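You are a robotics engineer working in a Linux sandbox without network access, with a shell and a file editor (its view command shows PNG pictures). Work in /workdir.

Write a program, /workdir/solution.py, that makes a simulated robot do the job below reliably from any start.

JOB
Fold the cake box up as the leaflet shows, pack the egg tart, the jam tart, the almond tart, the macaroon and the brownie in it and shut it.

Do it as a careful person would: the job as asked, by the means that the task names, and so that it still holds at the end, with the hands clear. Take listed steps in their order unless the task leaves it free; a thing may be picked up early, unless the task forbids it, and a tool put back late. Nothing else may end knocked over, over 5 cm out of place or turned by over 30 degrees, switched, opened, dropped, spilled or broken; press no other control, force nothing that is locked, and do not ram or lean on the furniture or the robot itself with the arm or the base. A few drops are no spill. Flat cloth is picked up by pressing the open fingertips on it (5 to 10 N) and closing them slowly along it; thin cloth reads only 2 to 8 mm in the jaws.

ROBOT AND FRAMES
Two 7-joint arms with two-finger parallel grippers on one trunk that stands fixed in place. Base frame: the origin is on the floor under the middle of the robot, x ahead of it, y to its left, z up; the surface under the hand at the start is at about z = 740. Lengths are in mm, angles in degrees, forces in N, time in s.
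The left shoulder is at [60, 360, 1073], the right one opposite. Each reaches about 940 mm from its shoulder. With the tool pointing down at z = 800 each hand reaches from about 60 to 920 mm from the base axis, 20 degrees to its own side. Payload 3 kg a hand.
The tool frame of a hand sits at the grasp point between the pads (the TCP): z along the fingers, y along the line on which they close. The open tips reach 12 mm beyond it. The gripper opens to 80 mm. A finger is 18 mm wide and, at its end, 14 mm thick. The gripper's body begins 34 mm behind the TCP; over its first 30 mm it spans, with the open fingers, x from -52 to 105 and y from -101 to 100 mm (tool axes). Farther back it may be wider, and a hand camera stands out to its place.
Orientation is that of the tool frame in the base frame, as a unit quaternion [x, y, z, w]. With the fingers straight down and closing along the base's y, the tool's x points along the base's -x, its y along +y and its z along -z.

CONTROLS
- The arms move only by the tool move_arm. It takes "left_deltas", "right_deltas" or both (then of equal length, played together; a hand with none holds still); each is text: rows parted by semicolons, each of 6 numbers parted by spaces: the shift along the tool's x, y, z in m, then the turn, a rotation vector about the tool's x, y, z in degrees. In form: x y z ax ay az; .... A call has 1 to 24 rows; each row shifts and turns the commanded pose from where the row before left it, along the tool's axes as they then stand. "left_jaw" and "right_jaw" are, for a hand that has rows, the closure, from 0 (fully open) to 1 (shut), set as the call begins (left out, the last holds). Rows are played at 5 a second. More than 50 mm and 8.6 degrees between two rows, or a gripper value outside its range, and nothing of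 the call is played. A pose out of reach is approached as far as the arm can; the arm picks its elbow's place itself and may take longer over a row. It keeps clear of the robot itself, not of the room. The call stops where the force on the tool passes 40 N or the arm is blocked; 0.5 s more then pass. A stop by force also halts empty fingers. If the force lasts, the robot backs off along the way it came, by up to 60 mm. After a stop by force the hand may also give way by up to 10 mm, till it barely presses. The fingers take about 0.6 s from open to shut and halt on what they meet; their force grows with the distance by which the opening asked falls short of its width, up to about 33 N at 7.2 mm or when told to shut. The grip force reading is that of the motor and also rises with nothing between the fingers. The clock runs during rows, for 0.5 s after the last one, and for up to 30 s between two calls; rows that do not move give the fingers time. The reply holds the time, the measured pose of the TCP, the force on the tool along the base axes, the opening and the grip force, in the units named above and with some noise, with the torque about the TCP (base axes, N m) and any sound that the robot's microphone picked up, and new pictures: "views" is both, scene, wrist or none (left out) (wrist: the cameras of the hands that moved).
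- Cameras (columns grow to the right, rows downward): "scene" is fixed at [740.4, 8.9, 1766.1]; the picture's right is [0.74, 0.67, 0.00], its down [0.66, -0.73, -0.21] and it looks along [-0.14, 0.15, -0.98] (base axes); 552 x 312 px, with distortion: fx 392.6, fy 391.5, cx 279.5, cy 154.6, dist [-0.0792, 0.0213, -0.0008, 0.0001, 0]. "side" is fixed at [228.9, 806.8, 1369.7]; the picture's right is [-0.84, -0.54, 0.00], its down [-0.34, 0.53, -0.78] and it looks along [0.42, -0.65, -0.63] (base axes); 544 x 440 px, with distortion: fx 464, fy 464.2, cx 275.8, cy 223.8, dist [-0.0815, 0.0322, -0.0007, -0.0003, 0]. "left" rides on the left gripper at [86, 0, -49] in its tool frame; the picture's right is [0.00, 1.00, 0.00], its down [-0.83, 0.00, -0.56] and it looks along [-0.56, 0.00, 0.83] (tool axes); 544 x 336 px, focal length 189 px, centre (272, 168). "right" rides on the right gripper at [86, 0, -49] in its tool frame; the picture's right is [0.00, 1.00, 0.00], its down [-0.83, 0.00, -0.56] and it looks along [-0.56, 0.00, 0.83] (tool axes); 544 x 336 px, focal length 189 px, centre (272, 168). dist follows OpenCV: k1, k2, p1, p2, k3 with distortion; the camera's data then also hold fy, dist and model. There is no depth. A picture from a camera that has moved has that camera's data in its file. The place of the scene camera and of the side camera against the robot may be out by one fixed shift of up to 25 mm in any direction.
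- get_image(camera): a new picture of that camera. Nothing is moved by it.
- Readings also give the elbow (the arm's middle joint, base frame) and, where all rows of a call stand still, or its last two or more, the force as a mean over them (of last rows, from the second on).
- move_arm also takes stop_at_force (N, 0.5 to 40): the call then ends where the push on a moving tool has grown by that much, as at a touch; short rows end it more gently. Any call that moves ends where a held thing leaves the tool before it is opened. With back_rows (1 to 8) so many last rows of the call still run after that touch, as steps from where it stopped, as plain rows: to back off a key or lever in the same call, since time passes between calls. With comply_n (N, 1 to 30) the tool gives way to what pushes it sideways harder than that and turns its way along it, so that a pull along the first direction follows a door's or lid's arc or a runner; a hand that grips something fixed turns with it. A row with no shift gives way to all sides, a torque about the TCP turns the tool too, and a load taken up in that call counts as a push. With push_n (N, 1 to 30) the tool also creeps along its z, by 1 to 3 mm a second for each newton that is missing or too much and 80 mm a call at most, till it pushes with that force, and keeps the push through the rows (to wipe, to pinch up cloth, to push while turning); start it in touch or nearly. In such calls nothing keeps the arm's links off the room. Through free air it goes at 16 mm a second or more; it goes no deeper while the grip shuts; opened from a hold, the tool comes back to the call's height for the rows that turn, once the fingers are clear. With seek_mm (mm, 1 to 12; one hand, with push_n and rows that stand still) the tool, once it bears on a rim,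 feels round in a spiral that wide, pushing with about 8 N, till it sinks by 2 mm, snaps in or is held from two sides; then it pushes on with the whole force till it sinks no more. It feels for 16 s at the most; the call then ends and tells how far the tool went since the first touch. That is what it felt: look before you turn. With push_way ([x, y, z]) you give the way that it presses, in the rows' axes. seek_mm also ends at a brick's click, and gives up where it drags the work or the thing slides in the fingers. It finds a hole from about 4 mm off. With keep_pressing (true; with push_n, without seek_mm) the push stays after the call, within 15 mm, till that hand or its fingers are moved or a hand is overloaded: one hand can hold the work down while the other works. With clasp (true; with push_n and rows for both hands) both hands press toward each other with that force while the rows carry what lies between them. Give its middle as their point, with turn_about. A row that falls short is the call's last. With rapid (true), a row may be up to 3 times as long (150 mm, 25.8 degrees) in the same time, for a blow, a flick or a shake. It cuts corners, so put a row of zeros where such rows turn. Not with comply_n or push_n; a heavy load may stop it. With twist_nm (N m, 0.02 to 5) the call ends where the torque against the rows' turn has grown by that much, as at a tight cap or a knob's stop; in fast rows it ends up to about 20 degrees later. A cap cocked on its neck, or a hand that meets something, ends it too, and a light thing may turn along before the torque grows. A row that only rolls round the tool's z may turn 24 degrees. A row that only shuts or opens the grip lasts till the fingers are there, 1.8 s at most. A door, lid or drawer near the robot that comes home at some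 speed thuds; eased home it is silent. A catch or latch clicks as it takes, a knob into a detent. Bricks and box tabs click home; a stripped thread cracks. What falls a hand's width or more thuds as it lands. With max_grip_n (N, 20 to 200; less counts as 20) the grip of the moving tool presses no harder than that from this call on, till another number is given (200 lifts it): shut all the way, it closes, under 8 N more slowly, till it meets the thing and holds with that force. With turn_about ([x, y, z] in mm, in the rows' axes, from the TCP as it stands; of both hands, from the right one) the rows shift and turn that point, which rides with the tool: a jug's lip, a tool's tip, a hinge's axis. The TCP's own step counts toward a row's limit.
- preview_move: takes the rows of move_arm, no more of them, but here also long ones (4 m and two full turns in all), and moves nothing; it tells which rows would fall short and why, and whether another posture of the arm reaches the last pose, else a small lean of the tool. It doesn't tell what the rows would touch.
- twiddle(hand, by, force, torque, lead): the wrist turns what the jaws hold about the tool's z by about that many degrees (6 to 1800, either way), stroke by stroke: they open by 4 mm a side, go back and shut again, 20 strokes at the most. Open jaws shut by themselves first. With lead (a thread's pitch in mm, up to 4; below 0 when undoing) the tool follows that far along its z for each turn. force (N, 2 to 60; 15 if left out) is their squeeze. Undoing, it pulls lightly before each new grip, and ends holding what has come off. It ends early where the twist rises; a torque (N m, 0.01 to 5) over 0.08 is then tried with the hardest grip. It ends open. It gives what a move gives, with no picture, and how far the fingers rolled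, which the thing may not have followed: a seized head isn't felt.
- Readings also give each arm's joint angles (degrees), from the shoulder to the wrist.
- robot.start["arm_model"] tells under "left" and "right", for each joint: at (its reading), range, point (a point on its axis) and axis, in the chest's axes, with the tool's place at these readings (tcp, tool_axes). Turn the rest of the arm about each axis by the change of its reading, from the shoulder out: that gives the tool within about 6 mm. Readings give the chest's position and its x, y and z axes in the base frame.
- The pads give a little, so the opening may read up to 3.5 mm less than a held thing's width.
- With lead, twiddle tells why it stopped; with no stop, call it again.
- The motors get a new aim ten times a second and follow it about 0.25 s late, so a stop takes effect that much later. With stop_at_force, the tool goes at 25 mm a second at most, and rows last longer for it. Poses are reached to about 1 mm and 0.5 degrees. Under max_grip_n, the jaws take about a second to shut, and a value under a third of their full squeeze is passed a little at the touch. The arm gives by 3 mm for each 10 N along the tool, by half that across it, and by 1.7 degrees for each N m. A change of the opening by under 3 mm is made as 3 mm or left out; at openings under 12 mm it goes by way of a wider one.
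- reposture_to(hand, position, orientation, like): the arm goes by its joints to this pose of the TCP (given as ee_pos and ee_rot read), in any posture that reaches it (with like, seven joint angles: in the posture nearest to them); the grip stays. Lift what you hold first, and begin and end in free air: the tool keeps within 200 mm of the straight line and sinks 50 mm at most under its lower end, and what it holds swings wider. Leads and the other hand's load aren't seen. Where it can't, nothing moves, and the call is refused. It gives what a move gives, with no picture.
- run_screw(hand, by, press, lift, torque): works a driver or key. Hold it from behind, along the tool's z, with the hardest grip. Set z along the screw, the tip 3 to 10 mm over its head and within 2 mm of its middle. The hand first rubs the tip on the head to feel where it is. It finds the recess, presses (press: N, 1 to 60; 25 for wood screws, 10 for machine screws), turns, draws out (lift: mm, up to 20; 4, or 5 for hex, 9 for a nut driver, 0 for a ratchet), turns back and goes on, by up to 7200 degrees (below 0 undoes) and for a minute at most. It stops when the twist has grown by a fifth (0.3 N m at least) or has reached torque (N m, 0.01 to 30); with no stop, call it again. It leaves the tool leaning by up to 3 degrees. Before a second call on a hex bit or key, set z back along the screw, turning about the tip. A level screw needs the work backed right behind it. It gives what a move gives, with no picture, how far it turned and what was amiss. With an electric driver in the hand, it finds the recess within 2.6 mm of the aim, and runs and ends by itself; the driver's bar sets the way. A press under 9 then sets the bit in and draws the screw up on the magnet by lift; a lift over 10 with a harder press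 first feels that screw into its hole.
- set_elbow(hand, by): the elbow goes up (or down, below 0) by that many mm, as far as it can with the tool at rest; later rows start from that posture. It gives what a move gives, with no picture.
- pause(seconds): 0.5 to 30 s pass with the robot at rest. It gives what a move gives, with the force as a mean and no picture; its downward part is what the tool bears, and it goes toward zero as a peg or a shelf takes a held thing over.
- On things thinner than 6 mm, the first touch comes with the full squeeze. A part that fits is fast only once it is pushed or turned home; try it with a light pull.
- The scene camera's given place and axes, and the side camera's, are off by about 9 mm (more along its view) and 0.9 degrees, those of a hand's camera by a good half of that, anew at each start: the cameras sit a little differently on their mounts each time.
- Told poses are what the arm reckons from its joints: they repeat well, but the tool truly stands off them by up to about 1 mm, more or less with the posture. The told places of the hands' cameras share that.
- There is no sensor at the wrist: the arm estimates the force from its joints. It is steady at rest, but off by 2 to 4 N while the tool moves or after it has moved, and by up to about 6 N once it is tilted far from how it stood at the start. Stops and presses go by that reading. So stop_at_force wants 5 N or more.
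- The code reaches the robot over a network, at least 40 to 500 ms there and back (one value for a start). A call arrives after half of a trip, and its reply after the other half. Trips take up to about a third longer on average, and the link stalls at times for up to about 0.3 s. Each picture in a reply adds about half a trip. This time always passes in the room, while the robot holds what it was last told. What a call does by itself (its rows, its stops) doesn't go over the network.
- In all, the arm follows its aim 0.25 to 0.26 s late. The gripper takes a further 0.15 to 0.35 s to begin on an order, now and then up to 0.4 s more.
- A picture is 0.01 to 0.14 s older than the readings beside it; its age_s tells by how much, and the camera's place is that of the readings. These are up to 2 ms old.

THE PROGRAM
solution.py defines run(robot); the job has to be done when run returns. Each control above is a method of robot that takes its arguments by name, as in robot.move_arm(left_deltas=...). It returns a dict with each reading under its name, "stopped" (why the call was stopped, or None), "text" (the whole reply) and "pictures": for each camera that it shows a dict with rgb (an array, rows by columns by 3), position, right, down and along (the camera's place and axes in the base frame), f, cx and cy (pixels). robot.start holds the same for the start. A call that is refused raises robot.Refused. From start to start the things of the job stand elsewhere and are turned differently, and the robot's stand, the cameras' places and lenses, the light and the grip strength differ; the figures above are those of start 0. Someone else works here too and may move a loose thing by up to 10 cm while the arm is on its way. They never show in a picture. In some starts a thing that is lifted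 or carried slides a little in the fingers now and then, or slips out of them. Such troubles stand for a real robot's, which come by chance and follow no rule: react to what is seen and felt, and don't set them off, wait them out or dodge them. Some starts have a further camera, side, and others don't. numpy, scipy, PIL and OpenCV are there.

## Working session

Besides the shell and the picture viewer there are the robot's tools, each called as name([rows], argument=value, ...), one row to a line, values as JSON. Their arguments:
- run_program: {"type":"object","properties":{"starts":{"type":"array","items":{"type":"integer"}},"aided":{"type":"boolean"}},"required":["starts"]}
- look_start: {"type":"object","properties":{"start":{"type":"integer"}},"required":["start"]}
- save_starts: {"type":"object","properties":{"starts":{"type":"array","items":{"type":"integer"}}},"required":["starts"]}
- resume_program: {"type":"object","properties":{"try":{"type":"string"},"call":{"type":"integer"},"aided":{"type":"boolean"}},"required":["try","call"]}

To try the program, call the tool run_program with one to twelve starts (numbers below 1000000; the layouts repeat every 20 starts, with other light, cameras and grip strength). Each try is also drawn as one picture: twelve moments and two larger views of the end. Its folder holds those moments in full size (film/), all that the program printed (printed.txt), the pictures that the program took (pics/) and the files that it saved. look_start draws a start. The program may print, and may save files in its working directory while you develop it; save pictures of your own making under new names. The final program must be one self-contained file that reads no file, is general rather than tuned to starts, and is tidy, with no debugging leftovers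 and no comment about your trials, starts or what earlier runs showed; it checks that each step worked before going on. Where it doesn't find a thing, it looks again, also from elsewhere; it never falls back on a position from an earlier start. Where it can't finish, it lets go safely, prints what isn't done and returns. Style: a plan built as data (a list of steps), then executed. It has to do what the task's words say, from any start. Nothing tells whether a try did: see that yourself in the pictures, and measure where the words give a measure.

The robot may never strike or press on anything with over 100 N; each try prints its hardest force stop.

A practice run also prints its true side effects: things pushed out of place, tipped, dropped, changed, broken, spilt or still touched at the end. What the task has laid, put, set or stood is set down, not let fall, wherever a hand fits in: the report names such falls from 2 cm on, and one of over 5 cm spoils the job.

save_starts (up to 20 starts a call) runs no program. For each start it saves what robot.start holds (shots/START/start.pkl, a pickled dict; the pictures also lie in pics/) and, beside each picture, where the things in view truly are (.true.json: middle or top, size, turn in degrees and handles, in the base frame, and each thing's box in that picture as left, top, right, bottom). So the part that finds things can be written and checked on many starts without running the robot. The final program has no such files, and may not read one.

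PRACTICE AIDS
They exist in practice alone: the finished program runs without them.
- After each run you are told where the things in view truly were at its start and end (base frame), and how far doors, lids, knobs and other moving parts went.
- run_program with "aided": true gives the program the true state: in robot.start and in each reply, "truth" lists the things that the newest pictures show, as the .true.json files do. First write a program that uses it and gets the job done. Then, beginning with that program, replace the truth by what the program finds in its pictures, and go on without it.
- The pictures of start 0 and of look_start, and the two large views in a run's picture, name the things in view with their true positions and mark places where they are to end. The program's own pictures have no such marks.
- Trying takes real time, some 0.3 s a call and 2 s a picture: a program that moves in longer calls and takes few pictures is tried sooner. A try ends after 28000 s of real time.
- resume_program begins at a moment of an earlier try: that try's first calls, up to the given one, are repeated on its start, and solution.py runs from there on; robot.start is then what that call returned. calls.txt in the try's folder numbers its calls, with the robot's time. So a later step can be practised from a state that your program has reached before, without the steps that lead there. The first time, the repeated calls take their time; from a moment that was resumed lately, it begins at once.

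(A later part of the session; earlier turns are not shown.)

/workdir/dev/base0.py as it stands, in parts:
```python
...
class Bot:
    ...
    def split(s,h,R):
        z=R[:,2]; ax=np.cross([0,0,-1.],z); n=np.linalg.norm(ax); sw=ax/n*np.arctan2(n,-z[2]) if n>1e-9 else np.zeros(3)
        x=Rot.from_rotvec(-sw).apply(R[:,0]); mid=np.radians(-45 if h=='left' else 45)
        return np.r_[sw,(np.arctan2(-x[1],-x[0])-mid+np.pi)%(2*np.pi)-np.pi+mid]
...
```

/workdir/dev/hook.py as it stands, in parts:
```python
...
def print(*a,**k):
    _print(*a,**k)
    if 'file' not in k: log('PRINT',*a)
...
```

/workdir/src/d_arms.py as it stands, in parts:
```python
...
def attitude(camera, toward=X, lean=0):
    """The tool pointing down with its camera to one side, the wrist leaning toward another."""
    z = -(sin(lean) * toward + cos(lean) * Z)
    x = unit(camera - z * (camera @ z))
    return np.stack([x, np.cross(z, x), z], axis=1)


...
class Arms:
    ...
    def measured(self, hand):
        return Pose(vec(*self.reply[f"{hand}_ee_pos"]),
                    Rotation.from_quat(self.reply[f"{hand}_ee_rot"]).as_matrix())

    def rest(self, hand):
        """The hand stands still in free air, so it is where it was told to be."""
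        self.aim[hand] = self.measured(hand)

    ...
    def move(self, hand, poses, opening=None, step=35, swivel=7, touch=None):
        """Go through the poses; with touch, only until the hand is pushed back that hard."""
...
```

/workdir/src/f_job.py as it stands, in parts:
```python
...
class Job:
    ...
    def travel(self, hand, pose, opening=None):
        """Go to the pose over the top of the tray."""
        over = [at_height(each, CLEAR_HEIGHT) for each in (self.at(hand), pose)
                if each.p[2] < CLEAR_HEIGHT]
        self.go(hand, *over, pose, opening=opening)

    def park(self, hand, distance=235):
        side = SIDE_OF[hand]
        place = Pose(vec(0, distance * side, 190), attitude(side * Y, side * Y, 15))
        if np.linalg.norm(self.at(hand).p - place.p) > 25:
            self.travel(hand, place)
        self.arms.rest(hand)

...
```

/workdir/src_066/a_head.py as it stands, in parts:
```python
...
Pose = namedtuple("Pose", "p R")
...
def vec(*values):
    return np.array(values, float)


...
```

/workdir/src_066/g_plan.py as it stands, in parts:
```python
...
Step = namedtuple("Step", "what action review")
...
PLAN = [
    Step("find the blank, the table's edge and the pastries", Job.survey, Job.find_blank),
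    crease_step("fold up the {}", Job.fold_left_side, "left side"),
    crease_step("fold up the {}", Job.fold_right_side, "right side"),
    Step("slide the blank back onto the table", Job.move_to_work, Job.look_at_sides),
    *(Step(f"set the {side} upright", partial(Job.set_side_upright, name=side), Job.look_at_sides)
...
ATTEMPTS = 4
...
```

run_program(starts=[12], aided=true)

```text
start 12: the program ran to its end; ended at 147 s after 60 calls; force stops 0; side effects: none; picture: runs/068_start12/film.png
truly, at the start (base frame, mm): cake box middle [612.0, 265.0, 741.0], turned 15.0 degrees; egg tart middle [584.0, -98.0, 761.0], turned 92.0 degrees; cake box inside top [611.0, 267.0, 743.0], turned 15.0 degrees; jam tart middle [581.0, -14.0, 761.0], turned 96.0 degrees; almond tart middle [500.0, -102.0, 761.0], turned 100.0 degrees; macaroon middle [496.0, -18.0, 762.0], turned 104.0 degrees; brownie middle [413.0, -63.0, 761.0], turned 108.0 degrees; blue saucer middle [670.0, -250.0, 758.0], turned -90.0 degrees; glass holder middle [790.0, -247.0, 775.0], turned -90.0 degrees; brown pastry board middle [498.0, -60.0, 745.0], turned 92.0 degrees; white serving board middle [765.0, -250.0, 745.0], turned -90.0 degrees; cake box left side middle [505.0, 237.0, 741.0], turned to 0.0 degrees (shut 90.0, open 0.0); cake box left back ear middle [475.0, 348.0, 741.0], turned to 0.0 degrees (shut 90.0, open 0.0); tall coffee glass middle [885.0, -270.0, 806.0], turned -90.0 degrees; cake box left front ear middle [535.0, 123.0, 741.0], turned to -0.0 degrees (shut 90.0, open 0.0); cake box inner wall middle [655.0, 101.0, 741.0], turned to 0.0 degrees (shut 90.0, open 0.0)
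truly, at the end (base frame, mm): cake box middle [612.0, 265.0, 741.0], turned 15.0 degrees; egg tart middle [584.0, -98.0, 761.0], turned 92.0 degrees; cake box inside top [611.0, 267.0, 743.0], turned 15.0 degrees; jam tart middle [581.0, -14.0, 761.0], turned 96.0 degrees; almond tart middle [500.0, -102.0, 761.0], turned 100.0 degrees; macaroon middle [496.0, -18.0, 762.0], turned 104.0 degrees; brownie middle [413.0, -63.0, 761.0], turned 108.0 degrees; cake box left lid wing middle [455.0, 461.0, 741.0], turned to 0.0 degrees (shut 90.0, open 0.0); cake box lid middle [553.0, 484.0, 741.0], turned to 0.0 degrees (shut 90.0, open 0.0); cake box back wall middle [582.0, 377.0, 741.0], turned to -0.0 degrees (shut 90.0, open 0.0); cake box left back ear middle [475.0, 348.0, 741.0], turned to 0.0 degrees (shut 90.0, open 0.0); cake box lid flap middle [526.0, 586.0, 741.0], turned to 0.0 degrees (shut 90.0, open 0.0); cake box right lid wing middle [650.0, 513.0, 741.0], turned to 0.0 degrees (shut 90.0, open 0.0); cake box right back ear middle [689.0, 405.0, 741.0], turned to 0.0 degrees (shut 90.0, open 0.0); cake box left side middle [505.0, 237.0, 741.0], turned to 0.0 degrees (shut 90.0, open 0.0); blue saucer middle [670.0, -250.0, 758.0], turned -90.0 degrees
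truly, parts that move: cake box left side turns from 90 (shut) to 0 (open) degrees: 0 at the start, 0 to 0 on the way, 0 at the end; cake box left back ear turns from 90 (shut) to 0 (open) degrees: 0 at the start, 0 to 0 on the way, 0 at the end; cake box left front ear turns from 90 (shut) to 0 (open) degrees: -0 at the start, -0 to -0 on the way, -0 at the end; cake box inner wall turns from 90 (shut) to 0 (open) degrees: 0 at the start, 0 to 0 on the way, 0 at the end; cake box front wall turns from 90 (shut) to 0 (open) degrees: -0 at the start, -0 to -0 on the way, -0 at the end; cake box wall top turns from 90 (shut) to 0 (open) degrees: -0 at the start, -0 to -0 on the way, -0 at the end; cake box back wall turns from 90 (shut) to 0 (open) degrees: -0 at the start, -0 to -0 on the way, -0 at the end; cake box right side turns from 90 (shut) to 0 (open) degrees: 0 at the start, 0 to 0 on the way, 0 at the end
parked [ -25    0   12  142   21   44 -119] [ 139.  378. 1389.] [511.1 436.1 929.7] t 20.2
elbow [ -25    0   12  142   21   44 -119] [ 138.  378. 1390.] [510.9 435.4 929.2] t 21.2
['left hand out of reach, approached as far as the arm can: row 1']
parked [-105   31   90  142  -24   45  -86] [  96.  541. 1343.] [510.5 435.6 930.9] t 43.0
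elbow [-111    5   98  142   14   42 -114] [ 130.  406. 1389.] [510.9 434.2 930.5] t 44.5
['left hand out of reach, approached as far as the arm can: row 1']
parked [-136    1  122  142   20   44 -118] [ 135.  384. 1390.] [510.5 435.1 930.9] t 66.7
elbow [-136    1  122  142   20   44 -118] [ 135.  384. 1390.] [510.5 435.2 930.7] t 67.5
['left hand out of reach, approached as far as the arm can: row 1']
parked [-133    1  120  142   20   44 -118] [ 136.  383. 1390.] [510.1 435.1 930.4] t 89.5
repo [-150    1  136  142   20   44 -118] [ 137.  381. 1390.] [510.3 435.1 930.3] t 94.4
[  -9.   15.    0.  142.    0.   44. -118.] []
parked [-136    1  123  142   20   44 -118] [ 136.  383. 1390.] [510.1 435.3 930.3] t 116.0
repo [-158    1  145  142   20   44 -118] [ 136.  381. 1390.] [509.9 435.1 931.6] t 120.5
[  -9.   15.    0.  142.    0.   44. -118.] []
parked [-135    1  122  142   21   44 -119] [ 137.  382. 1390.] [510.4 435.5 929.8] t 142.5
repo [-159    1  146  142   21   44 -120] [ 137.  380. 1390.] [510.3 435.4 930.1] t 147.0
[ -10.   15.    0.  142.    0.   44. -119.] []
done, calls 60
```

```bash
cd /workdir && cat > dev/welbow.py <<'EOF'

def _elbow(job):
    spy=job.arms.robot
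    def show(tag): r=spy.last; print(tag,np.round(r['left_joint angles']).astype(int),np.round(r['left_elbow']),np.round(r['left_ee_pos'],1),'t',round(r['clock'],1))
    job.box.update(x=510,y=200); q0=[float(v) for v in spy.start['left_joint angles']]; m0=job.arms.measured('left')
    for mode in ('start','same','out','out'):
        for k in range(3):
          for y in (0,40):
            job.travel('left',Pose(vec(-45,y,165),attitude(-X))); job.travel('left',Pose(vec(55,y,165),attitude(-X)))
            job.park('left'); job.travel('left',Pose(vec(-86,25,130),attitude(Y,Y,22)))
          job.park('left'); show('parked')
          if abs(spy.last['left_joint angles'][2])>80: break
        m=job.arms.measured('left'); q=list(spy.last['left_joint angles'])
        if mode=='start': m=m0; like=q0
        elif mode=='same': job.arms.move('left',[Pose(vec(620,435,950),m.R)]); show('out'); m=job.arms.measured('left'); like=[-8,20,0,120,0,45,q[6]]
        else: m=Pose(vec(620,400,960),m.R); like=[0,15,0,120,0,45,q[6]]
        job.arms.reply=r=spy.reposture_to(hand='left',position=[float(v) for v in m.p],orientation=[float(v) for v in Rotation.from_matrix(m.R).as_quat()],like=[float(v) for v in like]); show('repo '+mode); print([l for l in r['text'].split('\n') if not l.startswith(('left_','right_','chest','clock'))])
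        job.arms.rest('left')
PLAN[:]=[Step("elbow experiment",_elbow,Job.let_go)]; ATTEMPTS=1; log=lambda *a:None; est=lambda b:''
EOF
./build exp=welbow
```

```text
(no output)
```

run_program(starts=[12], aided=true)

```text
start 12: the program ran to its end; ended at 219 s after 86 calls; force stops 0; side effects: none; picture: runs/069_start12/film.png
truly, at the start (base frame, mm): cake box middle [612.0, 265.0, 741.0], turned 15.0 degrees; egg tart middle [584.0, -98.0, 761.0], turned 92.0 degrees; cake box inside top [611.0, 267.0, 743.0], turned 15.0 degrees; jam tart middle [581.0, -14.0, 761.0], turned 96.0 degrees; almond tart middle [500.0, -102.0, 761.0], turned 100.0 degrees; macaroon middle [496.0, -18.0, 762.0], turned 104.0 degrees; brownie middle [413.0, -63.0, 761.0], turned 108.0 degrees; blue saucer middle [670.0, -250.0, 758.0], turned -90.0 degrees; glass holder middle [790.0, -247.0, 775.0], turned -90.0 degrees; brown pastry board middle [498.0, -60.0, 745.0], turned 92.0 degrees; white serving board middle [765.0, -250.0, 745.0], turned -90.0 degrees; cake box left side middle [505.0, 237.0, 741.0], turned to 0.0 degrees (shut 90.0, open 0.0); cake box left back ear middle [475.0, 348.0, 741.0], turned to 0.0 degrees (shut 90.0, open 0.0); tall coffee glass middle [885.0, -270.0, 806.0], turned -90.0 degrees; cake box left front ear middle [535.0, 123.0, 741.0], turned to -0.0 degrees (shut 90.0, open 0.0); cake box inner wall middle [655.0, 101.0, 741.0], turned to 0.0 degrees (shut 90.0, open 0.0)
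truly, at the end (base frame, mm): cake box middle [612.0, 265.0, 741.0], turned 15.0 degrees; egg tart middle [584.0, -98.0, 761.0], turned 92.0 degrees; cake box inside top [611.0, 267.0, 743.0], turned 15.0 degrees; jam tart middle [581.0, -14.0, 761.0], turned 96.0 degrees; almond tart middle [500.0, -102.0, 761.0], turned 100.0 degrees; macaroon middle [496.0, -18.0, 762.0], turned 104.0 degrees; brownie middle [413.0, -63.0, 761.0], turned 108.0 degrees; cake box back wall middle [582.0, 377.0, 741.0], turned to -0.0 degrees (shut 90.0, open 0.0); cake box right back ear middle [689.0, 405.0, 741.0], turned to 0.0 degrees (shut 90.0, open 0.0); cake box lid middle [553.0, 484.0, 741.0], turned to 0.0 degrees (shut 90.0, open 0.0); cake box right lid wing middle [650.0, 513.0, 741.0], turned to 0.0 degrees (shut 90.0, open 0.0); cake box right side middle [719.0, 294.0, 741.0], turned to 0.0 degrees (shut 90.0, open 0.0); cake box left back ear middle [475.0, 348.0, 741.0], turned to 0.0 degrees (shut 90.0, open 0.0); cake box left lid wing middle [455.0, 461.0, 741.0], turned to 0.0 degrees (shut 90.0, open 0.0); cake box left side middle [505.0, 237.0, 741.0], turned to 0.0 degrees (shut 90.0, open 0.0); blue saucer middle [670.0, -250.0, 758.0], turned -90.0 degrees
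truly, parts that move: cake box left side turns from 90 (shut) to 0 (open) degrees: 0 at the start, 0 to 0 on the way, 0 at the end; cake box left back ear turns from 90 (shut) to 0 (open) degrees: 0 at the start, 0 to 0 on the way, 0 at the end; cake box left front ear turns from 90 (shut) to 0 (open) degrees: -0 at the start, -0 to -0 on the way, -0 at the end; cake box inner wall turns from 90 (shut) to 0 (open) degrees: 0 at the start, 0 to 0 on the way, 0 at the end; cake box front wall turns from 90 (shut) to 0 (open) degrees: -0 at the start, -0 to -0 on the way, -0 at the end; cake box wall top turns from 90 (shut) to 0 (open) degrees: -0 at the start, -0 to -0 on the way, -0 at the end; cake box back wall turns from 90 (shut) to 0 (open) degrees: -0 at the start, -0 to -0 on the way, -0 at the end; cake box right side turns from 90 (shut) to 0 (open) degrees: 0 at the start, 0 to 0 on the way, 0 at the end
parked [ -25   -1   12  142   22   44 -119] [ 137.  377. 1390.] [510.4 433.6 929.7] t 21.1
parked [-106   32   90  142  -24   45  -86] [  95.  541. 1342.] [509.1 435.3 930.3] t 43.7
repo start [  7 -21   8 139   4  62  13] [  20.  353. 1397.] [ 473.3  244.7 1081.6] t 47.6
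[]
parked [ -24   -1   11  142   22   44 -120] [ 137.  378. 1390.] [510.1 435.3 930.2] t 67.9
parked [ -62   -1   49  142   22   44 -120] [ 138.  374. 1390.] [509.9 434.2 930.1] t 90.7
parked [-136    1  123  142   20   43 -118] [ 136.  383. 1390.] [510.3 433.7 929.5] t 113.9
out [-142  -21  127  119   37   58 -126] [ 226.  312. 1350.] [618.8 436.7 950.2] t 116.0
repo same [ -23   13   12  121   15   50 -111] [ 205.  402. 1363.] [618.3 437.4 950.6] t 120.9
[]
parked [ -47   -1   34  142   22   44 -120] [ 138.  376. 1390.] [509.7 435.5 929.7] t 143.0
parked [-123    1  110  142   19   44 -118] [ 137.  384. 1390.] [510.5 435.9 929.8] t 165.1
repo out [ -16   12    9  121   17   51 -109] [ 201.  388. 1366.] [620.1 400.3 960. ] t 169.0
[]
parked [ -35   -1   22  142   22   44 -119] [ 138.  377. 1390.] [510.1 433.8 929.7] t 191.7
parked [-100   -9   86  141   32   48 -127] [ 148.  332. 1386.] [509.9 434.3 931.2] t 215.8
repo out [ -13   11    6  121   18   51 -110] [ 200.  385. 1367.] [619.6 400.  960.1] t 219.0
[]
done, calls 86
```

```bash
cd /workdir && ls && wc -l src/*.py && cat src/a_head.py src/d_arms.py
```

```text
build
dev
ed.py
kin.py
lg
log.txt
mk
mock.py
mock2.py
pics
runs
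shots
sm
solution.py
src
src_061
src_066
start0
tmp
tools.py
vt.py
   52 src/a_head.py
  280 src/b_model.py
  161 src/c_scene.py
  110 src/d_arms.py
  108 src/e_poses.py
  787 src/f_job.py
   53 src/g_plan.py
 1551 total
"""Fold the cake box, pack the five pastries in it and shut it.

Lengths are in mm, angles in degrees, forces in N. The box frame lies on the table under the
middle of the base: x across the box (the left side is at -x), y toward the lid, z up.
"""
from collections import namedtuple
from contextlib import suppress
from functools import partial
from itertools import combinations, product

import cv2
import numpy as np
from scipy.spatial.transform import Rotation

X, Y, Z = np.eye(3)
TABLE = 740.0
Pose = namedtuple("Pose", "p R")


class Trouble(Exception):
    """A step did not work."""


# ---------------------------------------------------------------- geometry

def sin(angle):
    return np.sin(np.radians(angle))


def cos(angle):
    return np.cos(np.radians(angle))


def vec(*values):
    return np.array(values, float)


def unit(v):
    return v / np.maximum(np.linalg.norm(v, axis=-1, keepdims=True), 1e-9)


def heading(angle):
    return vec(cos(angle), sin(angle), 0)


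def turn(axis, angle):
    return cv2.Rodrigues(np.radians(angle) * unit(axis))[0]


def wrap(angle, period=360):
    return (angle + period / 2) % period - period / 2


# ---------------------------------------------------------------- the arms

TIP, FINGER, PAD = 12.2, 14.0, 17.8  # tips beyond the TCP, a finger's thickness, a pad's height
SIDE_OF = {"left": 1, "right": -1}
SHOULDER = {hand: vec(60, 360 * side, TABLE) for hand, side in SIDE_OF.items()}


def attitude(camera, toward=X, lean=0):
    """The tool pointing down with its camera to one side, the wrist leaning toward another."""
    z = -(sin(lean) * toward + cos(lean) * Z)
    x = unit(camera - z * (camera @ z))
    return np.stack([x, np.cross(z, x), z], axis=1)


def tips_at(point, R):
    return Pose(point - TIP * R[:, 2], R)


def shifted(pose, by):
    return Pose(pose.p + by, pose.R)


def at_height(pose, z):
    return shifted(pose, (z - pose.p[2]) * Z)


def drawn_back(pose, distance):
    return shifted(pose, -distance * pose.R[:, 2])


def swung(pose, pivot, axis, angle):
    R = turn(axis, angle)
    return Pose(pivot + R @ (pose.p - pivot), R @ pose.R)


def swing_and_twist(hand, R):
    """The tool's lean as a rotation vector, and its turn within the range that the wrist has."""
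    swing = unit(np.cross(-Z, R[:, 2])) * np.degrees(np.arccos(np.clip(-R[2, 2], -1, 1)))
    x = Rotation.from_rotvec(-swing, degrees=True).apply(R[:, 0])
    middle = -45 * SIDE_OF[hand]
    return np.r_[swing, middle + wrap(np.degrees(np.arctan2(-x[1], -x[0])) - middle)]


def between(hand, start, end, step, swivel):
    """Evenly spaced poses from start to end, at most step mm and swivel degrees apart."""
    a, b = swing_and_twist(hand, start.R), swing_and_twist(hand, end.R)
    count = max(np.linalg.norm(end.p - start.p) / step, np.linalg.norm(b - a) / swivel, 1)
    poses = []
    for share in np.linspace(0, 1, int(np.ceil(count - 1e-6)) + 1)[1:]:
        angles = a + share * (b - a)
        R = Rotation.from_rotvec(angles[:3], degrees=True).as_matrix() @ turn(Z, angles[3])
        poses.append(Pose(start.p + share * (end.p - start.p), R @ attitude(-X)))
    return poses


def row(start, end):
    rotation = Rotation.from_matrix(start.R.T @ end.R).as_rotvec(degrees=True)
    return " ".join(f"{v:.6f}" for v in (*(start.R.T @ (end.p - start.p) / 1000), *rotation))


class Arms:
    """Moves the hands through poses in the base frame and keeps track of what they were told."""

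    def __init__(self, robot):
        self.robot, self.reply, self.clicks = robot, robot.start, 0
        self.aim = {hand: self.measured(hand) for hand in SIDE_OF}

    def measured(self, hand):
        return Pose(vec(*self.reply[f"{hand}_ee_pos"]),
                    Rotation.from_quat(self.reply[f"{hand}_ee_rot"]).as_matrix())

    def rest(self, hand):
        """The hand stands still in free air, so it is where it was told to be."""
        self.aim[hand] = self.measured(hand)

    def opening(self, hand):
        return self.reply[f"{hand}_opening"]

    def push(self, hand):
        return self.reply[f"{hand}_contact_force"][2]

    def view(self, hand):
        picture = self.robot.get_image(camera=hand)["pictures"][hand]
        return View(hand, picture, self.measured(hand), self.opening(hand))

    def move(self, hand, poses, opening=None, step=35, swivel=7, touch=None):
        """Go through the poses; with touch, only until the hand is pushed back that hard."""
        options, interruptions = {"stop_at_force": touch} if touch else {}, 0
        if opening is not None:
            options[f"{hand}_jaw"] = float(np.clip(1 - opening / 80, 0, 1))
        while poses:
            poses = [pose for start, end in zip([self.aim[hand], *poses], poses)
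                     for pose in between(hand, start, end, step, swivel)]
            played, poses = poses[:24], poses[24:]
            rows = "; ".join(map(row, [self.aim[hand], *played], played))
            self.reply = self.robot.move_arm(**{f"{hand}_deltas": rows}, **options)
            self.clicks += self.reply["text"].partition("heard:")[2].count("click")
            stopped, short = self.reply["stopped"], "out of reach" in self.reply["text"]
            self.aim[hand] = self.measured(hand) if stopped or short else played[-1]
            if stopped and "held thing" in stopped and interruptions < 4:
                # Soft food sets this stop off too; a picture later tells whether it is still held.
                here, interruptions = self.aim[hand], interruptions + 1
                gaps = [np.linalg.norm(p - here.p) + 100 * np.linalg.norm(R - here.R) for p, R in played]
                poses = played[int(np.argmin(gaps)):] + poses
            elif stopped and touch:
                return
            elif stopped or short:
                raise Trouble(f"the {hand} arm stopped: {stopped or 'out of reach'}")
```

```bash
cd /workdir && cat src/e_poses.py src/g_plan.py && cat build && cat dev/hook.py
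```

```text
# ---------------------------------------------------------------- hand poses in the box frame

# A flap is folded with the hand as a fork: the inner finger stands on the parent panel and pins it,
# the outer one hooks under the flap and drives it over as the jaws close and the wrist leans in.
# Card springs back by about two fifths, so each crease is bent past where it is to rest.
Fold = namedtuple("Fold", "hinge inward length camera stand leans")
NEAR_LEANS = ((20, -2), (25, -2), (35, 2), (45, 6), (58, 12), (70, 16), (80, 20), (90, 23),
              (100, 26), (110, 28), (130, 26), (138, 24))
FAR_LEANS = ((20, -2), (25, -2), (35, 2), (45, 6), (58, 11), (70, 15), (80, 17), (108, 19))
WIDE_LEANS = ((30, -2), (45, 2), (60, 7), (75, 13), (90, 19), (105, 23), (115, 24), (130, 24),
              (150, 20), (160, 14.7), (170, 7.8), (178, 1.8))
FOLDS = {
    "left side": Fold(vec(-86.5, -60, 0), X, 48, -Y, 41, NEAR_LEANS),
    "right side": Fold(vec(86.5, 55, 0), -X, 48, Y, 41, FAR_LEANS),
    "left lid wing": Fold(vec(-82.1, 240, 0), X, 40, Y, 50, WIDE_LEANS),
    "right lid wing": Fold(vec(82.1, 240, 0), -X, 40, -Y, 50, WIDE_LEANS),
    "lid flap": Fold(vec(20, 312, 0), -Y, 40, -X, 50, WIDE_LEANS),
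}
FRONT_HINGE, BACK_HINGE = vec(0, -91.6, HALF_CARD), vec(0, 91.7, HALF_CARD)
WALL, PINCH_HEIGHT, CLEAR_HEIGHT = 48.0, 41.0, 115.0


def fork_setting(fold, angle):
    """The lean and the opening at which the outer finger holds the flap at this angle."""
    lean = np.interp(angle, *zip(*fold.leans))
    heel, slope = FINGER * (lean > 0), angle - lean
    stand = fold.stand + heel
    rise = PAD * (slope < 90) + stand * sin(lean) + HALF_CARD * (cos(lean) + cos(slope))
    contact = min(fold.length, rise / sin(slope))
    return lean, stand * cos(lean) + contact * cos(slope) + HALF_CARD * (sin(slope) - sin(lean)) - heel


def fork(fold, lean, opening):
    """The inner finger standing on the parent panel."""
    heel = FINGER * (lean > 0)
    across = cos(lean) * fold.inward - sin(lean) * Z
    foot = fold.hinge + (fold.stand + heel) * fold.inward + 2 * HALF_CARD * Z
    return tips_at(foot - (opening / 2 + heel) * across, attitude(fold.camera, fold.inward, lean))


def hook(fold, corner, lean):
    """The open hand with the upper corner of its outer pad at this point."""
    R = attitude(fold.camera, fold.inward, lean)
    return tips_at(corner + 40 * (cos(lean) * fold.inward - sin(lean) * Z) + PAD * R[:, 2], R)


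def at_side(side, angle):
    """The shut left fingers on the outer face of a side wall that stands at this angle."""
    along, outward = vec(side * cos(angle), 0, sin(angle)), vec(side * sin(angle), 0, -cos(angle))
    reach = vec(WALL if angle < 90 else 39, 0, 39)  # a wall that leans out is met at its edge
    contact = vec(86.5 * side, 25, HALF_CARD) + reach * along + HALF_CARD * outward
    return tips_at(contact + vec(FINGER * side, 0, 9 * sin(22)), attitude(Y, Y, 22))


def at_ear(side, end, angle, gap=0):
    """Shut fingers on the outer face of an ear that stands at this angle."""
    along = vec(-side * sin(angle), end * cos(angle), 0)
    outward = vec(side * cos(angle), end * sin(angle), 0)
    offset = HALF_CARD + gap + np.abs(outward) @ (16, 9, 0)
    R = attitude(end * Y, end * Y, np.interp(angle, (0, 150), (10, 25)))
    return tips_at(vec(86.5 * side, 88.2 * end, 30) + 36 * along + offset * outward, R)


def under_panel(end, pivot, elevation, reach, lean):
    """Shut fingers, leaning out, on the outer face of a panel at the front (-1) or back (1)."""
    R = attitude(-end * Y, end * Y, lean)
    along = vec(0, end * cos(elevation), sin(elevation))
    outward = vec(0, end * sin(elevation), -cos(elevation))
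    return tips_at(pivot + reach * along + (HALF_CARD + 9 * abs(outward @ R[:, 0])) * outward, R)


def lid_hinge(wall):
    return BACK_HINGE + WALL * vec(0, cos(wall), sin(wall))


def lid_sweep(x, keys):
    """Poses on the lid's outer face; a key is the back wall's angle, the lid's elevation,
    the distance from the lid's hinge and the hand's lean."""
    def pose(wall, elevation, reach, lean):
        return under_panel(1, lid_hinge(wall) + x * X, elevation, reach, lean)
    poses = [pose(*keys[0])]
    for a, b in zip(keys, keys[1:]):
        count = 2 + int(np.linalg.norm(pose(*a).p - pose(*b).p) / 12)
        poses += [pose(*key) for key in np.linspace(a, b, count + 1)[1:]]
    return poses


def inside_lid(point, wall, elevation):
    """Where the middle of a fingertip is that rests on this point of the lid's inner face."""
    along, inward = vec(0, cos(elevation), sin(elevation)), vec(0, -sin(elevation), cos(elevation))
    return (lid_hinge(wall) + point[0] * X + (point[1] - BACK_HINGE[1] - WALL) * along
            + (HALF_CARD + 9 * sin(elevation)) * inward)


def astride_front(inner_y, z, opening):
    """The jaws astride the front wall, with the inner pad's lower edge at this place."""
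    return tips_at(vec(0, inner_y - opening / 2, z), attitude(X))


def on_inner_wall(wall, elevation):
    """The y and z of the inner pad as it bears on the inner wall's outer face."""
    def along(angle):
        return vec(0, -cos(angle), sin(angle))
    point = (FRONT_HINGE + WALL * along(wall) + 6.8 * along((wall + elevation) / 2 + 17)
             + 38 * along(elevation) + HALF_CARD * along(elevation - 90))
    return point[1] - FINGER * np.clip((180 - elevation) / 40, 0, 1), point[2]


# ---------------------------------------------------------------- the plan

# The review is the look that tells how things stand after the step has failed.
Step = namedtuple("Step", "what action review")


def crease_step(what, action, name):
    return Step(what.format(name), partial(action, name=name), partial(Job.look_at, name=name))


PLAN = [
    Step("find the blank, the table's edge and the pastries", Job.survey, Job.find_blank),
    crease_step("fold up the {}", Job.fold_left_side, "left side"),
    crease_step("fold up the {}", Job.fold_right_side, "right side"),
    Step("slide the blank back onto the table", Job.move_to_work, Job.look_at_sides),
    *(Step(f"set the {side} upright", partial(Job.set_side_upright, name=side), Job.look_at_sides)
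      for side in SIDES),
    *(crease_step("fold in the {}", Job.fold_ear, ear) for ear in EARS),
    Step("fold up the front wall", Job.raise_front, Job.look_at_front),
    Step("slide the tray next to the pastries", Job.move_to_pastries, Job.look_at_front),
    Step("lock the inner wall's tabs", Job.lock_front, Job.look_at_front),
    crease_step("fold up the {}", Job.raise_back, "back wall"),
    *(crease_step("fold the {}", Job.fold_lid_flap, flap)
      for flap in ("right lid wing", "left lid wing", "lid flap")),
    Step("look into the open box", Job.inspect_tray, Job.let_go),
    *(Step(f"pack the {name}", partial(Job.pack, name=name), Job.inspect_tray) for name in PASTRIES),
    Step("shut the lid", Job.shut, Job.look_at_lid),
]
ATTEMPTS = 4


def carry_out(job, step):
    """Try a step a few times, letting go and looking afresh in between."""
    for attempt in range(ATTEMPTS):
        try:
            if attempt:
                step.review(job)
            step.action(job)
            return True
        except (Trouble, job.arms.robot.Refused) as trouble:
            print(f"Could not {step.what}: {trouble}")
            job.let_go()
    return False


def run(robot):
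    job = Job(robot)
    for number, step in enumerate(PLAN):
        if not carry_out(job, step):
            print("Not done:", "; ".join(each.what for each in PLAN[number:]))
            return
    print("The box is folded, packed and shut.")
#!/usr/bin/env python3
"""build [final] | [last=N] [from=runs/DIR:STEP] [exp=name]"""
import sys,glob,pickle,base64
src=''.join(open(f).read() for f in sorted(glob.glob('/workdir/src/[a-g]_*.py')))
o=dict(a.split('=') for a in sys.argv[1:] if '=' in a)
if 'final' not in sys.argv:
    src+=open('/workdir/dev/hook.py').read()
    if 'last' in o: src+=f"LAST={o['last']}\n"
    if 'from' in o:
        d,s=o['from'].split(':'); n,st=pickle.load(open(f'/workdir/runs/{d}/states.pkl','rb'))[int(s)]
        src+=f"STATE={base64.b64encode(st)!r}; FIRST={s}; CALL={n}\n"; print('resume',d,'call',n)
    if 'exp' in o: src+=open(f"/workdir/dev/{o['exp']}.py").read()
compile(src,'solution.py','exec'); open('/workdir/solution.py','w').write(src)


# ================= dev hook =================
import sys, pickle, time, base64
np.set_printoptions(precision=1, suppress=True, linewidth=220)
SH={'left side':'LS','right side':'RS','left front ear':'LF','right front ear':'RF','left back ear':'LB','right back ear':'RB','front wall':'FW','wall top':'WT','inner wall':'IW','back wall':'BW','lid':'LID','left lid wing':'LW','right lid wing':'RW','lid flap':'FL'}
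LOG=open('log.txt','w')
def log(*a): print(*a,file=LOG,flush=True)
def where():
    f=sys._getframe(1); out=[]
    while f:
        n=f.f_code.co_name
        if f.f_globals is globals() and n not in('move','go','call','where','run','carry_out','view','lf','settle'): out.append(f'{n}:{f.f_lineno}')
        f=f.f_back
    return '<'.join(out[:3])
class Spy:
    def __init__(s,robot,n=0):
        s.r=robot; s.start=robot.start; s.Refused=robot.Refused; s.n=n; s.job=None; s.T={}; s.seen={}; s.clock=0; s.last=robot.start
    def __getattr__(s,name):
        def call(**k):
            try: r=getattr(s.r,name)(**k)
            except s.Refused as e:
                log('REFUSED',name,where(),str(e)[:200]); raise
            s.n+=1; s.clock=r.get('clock',s.clock); s.last=r
            if 'truth' in r and r.get('pictures'):
                s.seen={t['name']:t for t in r['truth']}; s.T.update(s.seen)
            if name in('move_arm','set_elbow','reposture_to'):
              for h in('left','right'):
                if h+'_deltas' not in k and k.get('hand')!=h: continue
                p,R=frame_of(s.job.box); q=R.T@(np.array(r[h+'_ee_pos'])-p)
                notes=[l[:160] for l in r['text'].split('\n') if not l.startswith(('clock','left_','right_','chest','left joints allow','right joints allow','stops so far','stopped in'))]
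                log(f"  {s.n} t{s.clock:.0f} {h[0]} {where()} n{k.get(h+'_deltas','').count(';')+1} p{q} F{R.T@np.array(r[h+'_contact_force'])} o{r[h+'_opening']:.0f}/{r[h+'_grasp_force']:.0f} q{np.round(r[h+'_joint angles']).astype(int)}",'STOP '+str(r['stopped'])[:80] if r['stopped'] else '',*notes)
              if WATCH and any(w in where() for w in WATCH) and name=='move_arm':
                for c in WATCHCAM: s.snap('',c)
            elif name=='get_image' and 'snap' not in where(): log(f"  {s.n} t{s.clock:.0f} pic {k['camera']} {where()}")
            return r
        return call
    def truth(s):
        b=s.seen.get('cake box',{})
        return f"{b.get('centre')} {b.get('yaw')} tilt{b.get('tilt')} "+' '.join(f"{SH[n[9:]]}={s.seen[n]['now']:.0f}" for n in sorted(s.seen) if n[9:] in SH and abs(s.seen[n]['now'])>0.5)
    def snap(s,tag,*cams):
        for c in cams or('scene',):
            try: s.get_image(camera=c)
            except s.Refused: continue
            log('SNAP',tag,c,s.truth())
def est(b): return f"[{b['x']:.1f}, {b['y']:.1f}] {b['yaw']:.1f} "+' '.join(f'{SH[h]}={b[h]:.0f}' for h in sorted(HINGES) if abs(b[h])>0.5)
_lf=Job.look
def lf(s,*a,**k):
    t=time.process_time()
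    try:
        v=_lf(s,*a,**k); log('LOOK est',est(s.box),f'agree {agreement(s.box,[v],card(PANELS),100):.2f} cpu {time.process_time()-t:.1f}'); return v
    finally:
        if s.arms.robot.seen: log('     tru',s.arms.robot.truth())
Job.look=lf
_spot=Job.spot
def sp(s,name,*a):
    r=_spot(s,name,*a); t=s.arms.robot.seen.get(name,{})
    log('SPOT',name,r and np.array([r[k] for k in('x','y','z','yaw')]),'tru',t.get('centre'),t.get('yaw'),t.get('tilt')); return r
Job.spot=sp
_la=difference
def difference(a,b):
    r=_la(a,b); name=sys._getframe(1).f_locals['name']; t=SPY.seen.get(name,{})
    log('HELD',name,'%.2f'%r,'tru',t and np.array(t['centre'])-SPY.job.arms.measured('right').p,t.get('tilt')); return r
_ff=front_lies_flat
def front_lies_flat(st,view):
    flat, front = {**st, **dict.fromkeys(FRONT, 0.0)}, card(FRONT, outline_only=True)
    fit(flat, [view], front, {"x": 2, "y": 2, "front wall": 4}, (5, 3, 2))
    log('FLAT %.2f'%agreement(flat,[view],front)); return _ff(st,view)
_le=lid_elevation
def lid_elevation(st,views):
    r=_le(st,views); log('LID elevation',r,'tru',SPY.truth()); return r
_print=print
def print(*a,**k):
    _print(*a,**k)
    if 'file' not in k: log('PRINT',*a)
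def dump(job): return {**{k:v for k,v in vars(job).items() if k!='arms'},'aim':{h:tuple(p) for h,p in job.arms.aim.items()},'reply':{k:v for k,v in job.arms.reply.items() if k.startswith(('left_','right_'))}}
WATCH=(); WATCHCAM=("right",); STATE=None; FIRST=0; LAST=99; CALL=0
def run(robot):
    global SPY
    SPY=spy=Spy(robot,CALL); states={}
    if STATE: d=pickle.loads(base64.b64decode(STATE)); spy.start=d.pop('reply')
    job=spy.job=Job(spy)
    if STATE:
        job.arms.aim={h:Pose(*p) for h,p in d.pop('aim').items()}; vars(job).update(d)
    for number,step in enumerate(PLAN):
        if number<FIRST: continue
        states[number]=(spy.n,pickle.dumps(dump(job))); pickle.dump(states,open('states.pkl','wb'))
        if number>LAST: break
        log(f'STEP {number} call {spy.n} t{spy.clock:.0f} {step.what}')
        if not carry_out(job,step):
            print('FAILED at step',number,'call',spy.n); return
        if number==0: log('edge',job.edge,'pastries',job.pastries,'est',est(job.box),np.array([job.box[k] for k in MOUNT['left']+MOUNT['right']]))
    if EXPERIMENT: EXPERIMENT(job,spy)
    print('done, calls',spy.n)
EXPERIMENT=None
```

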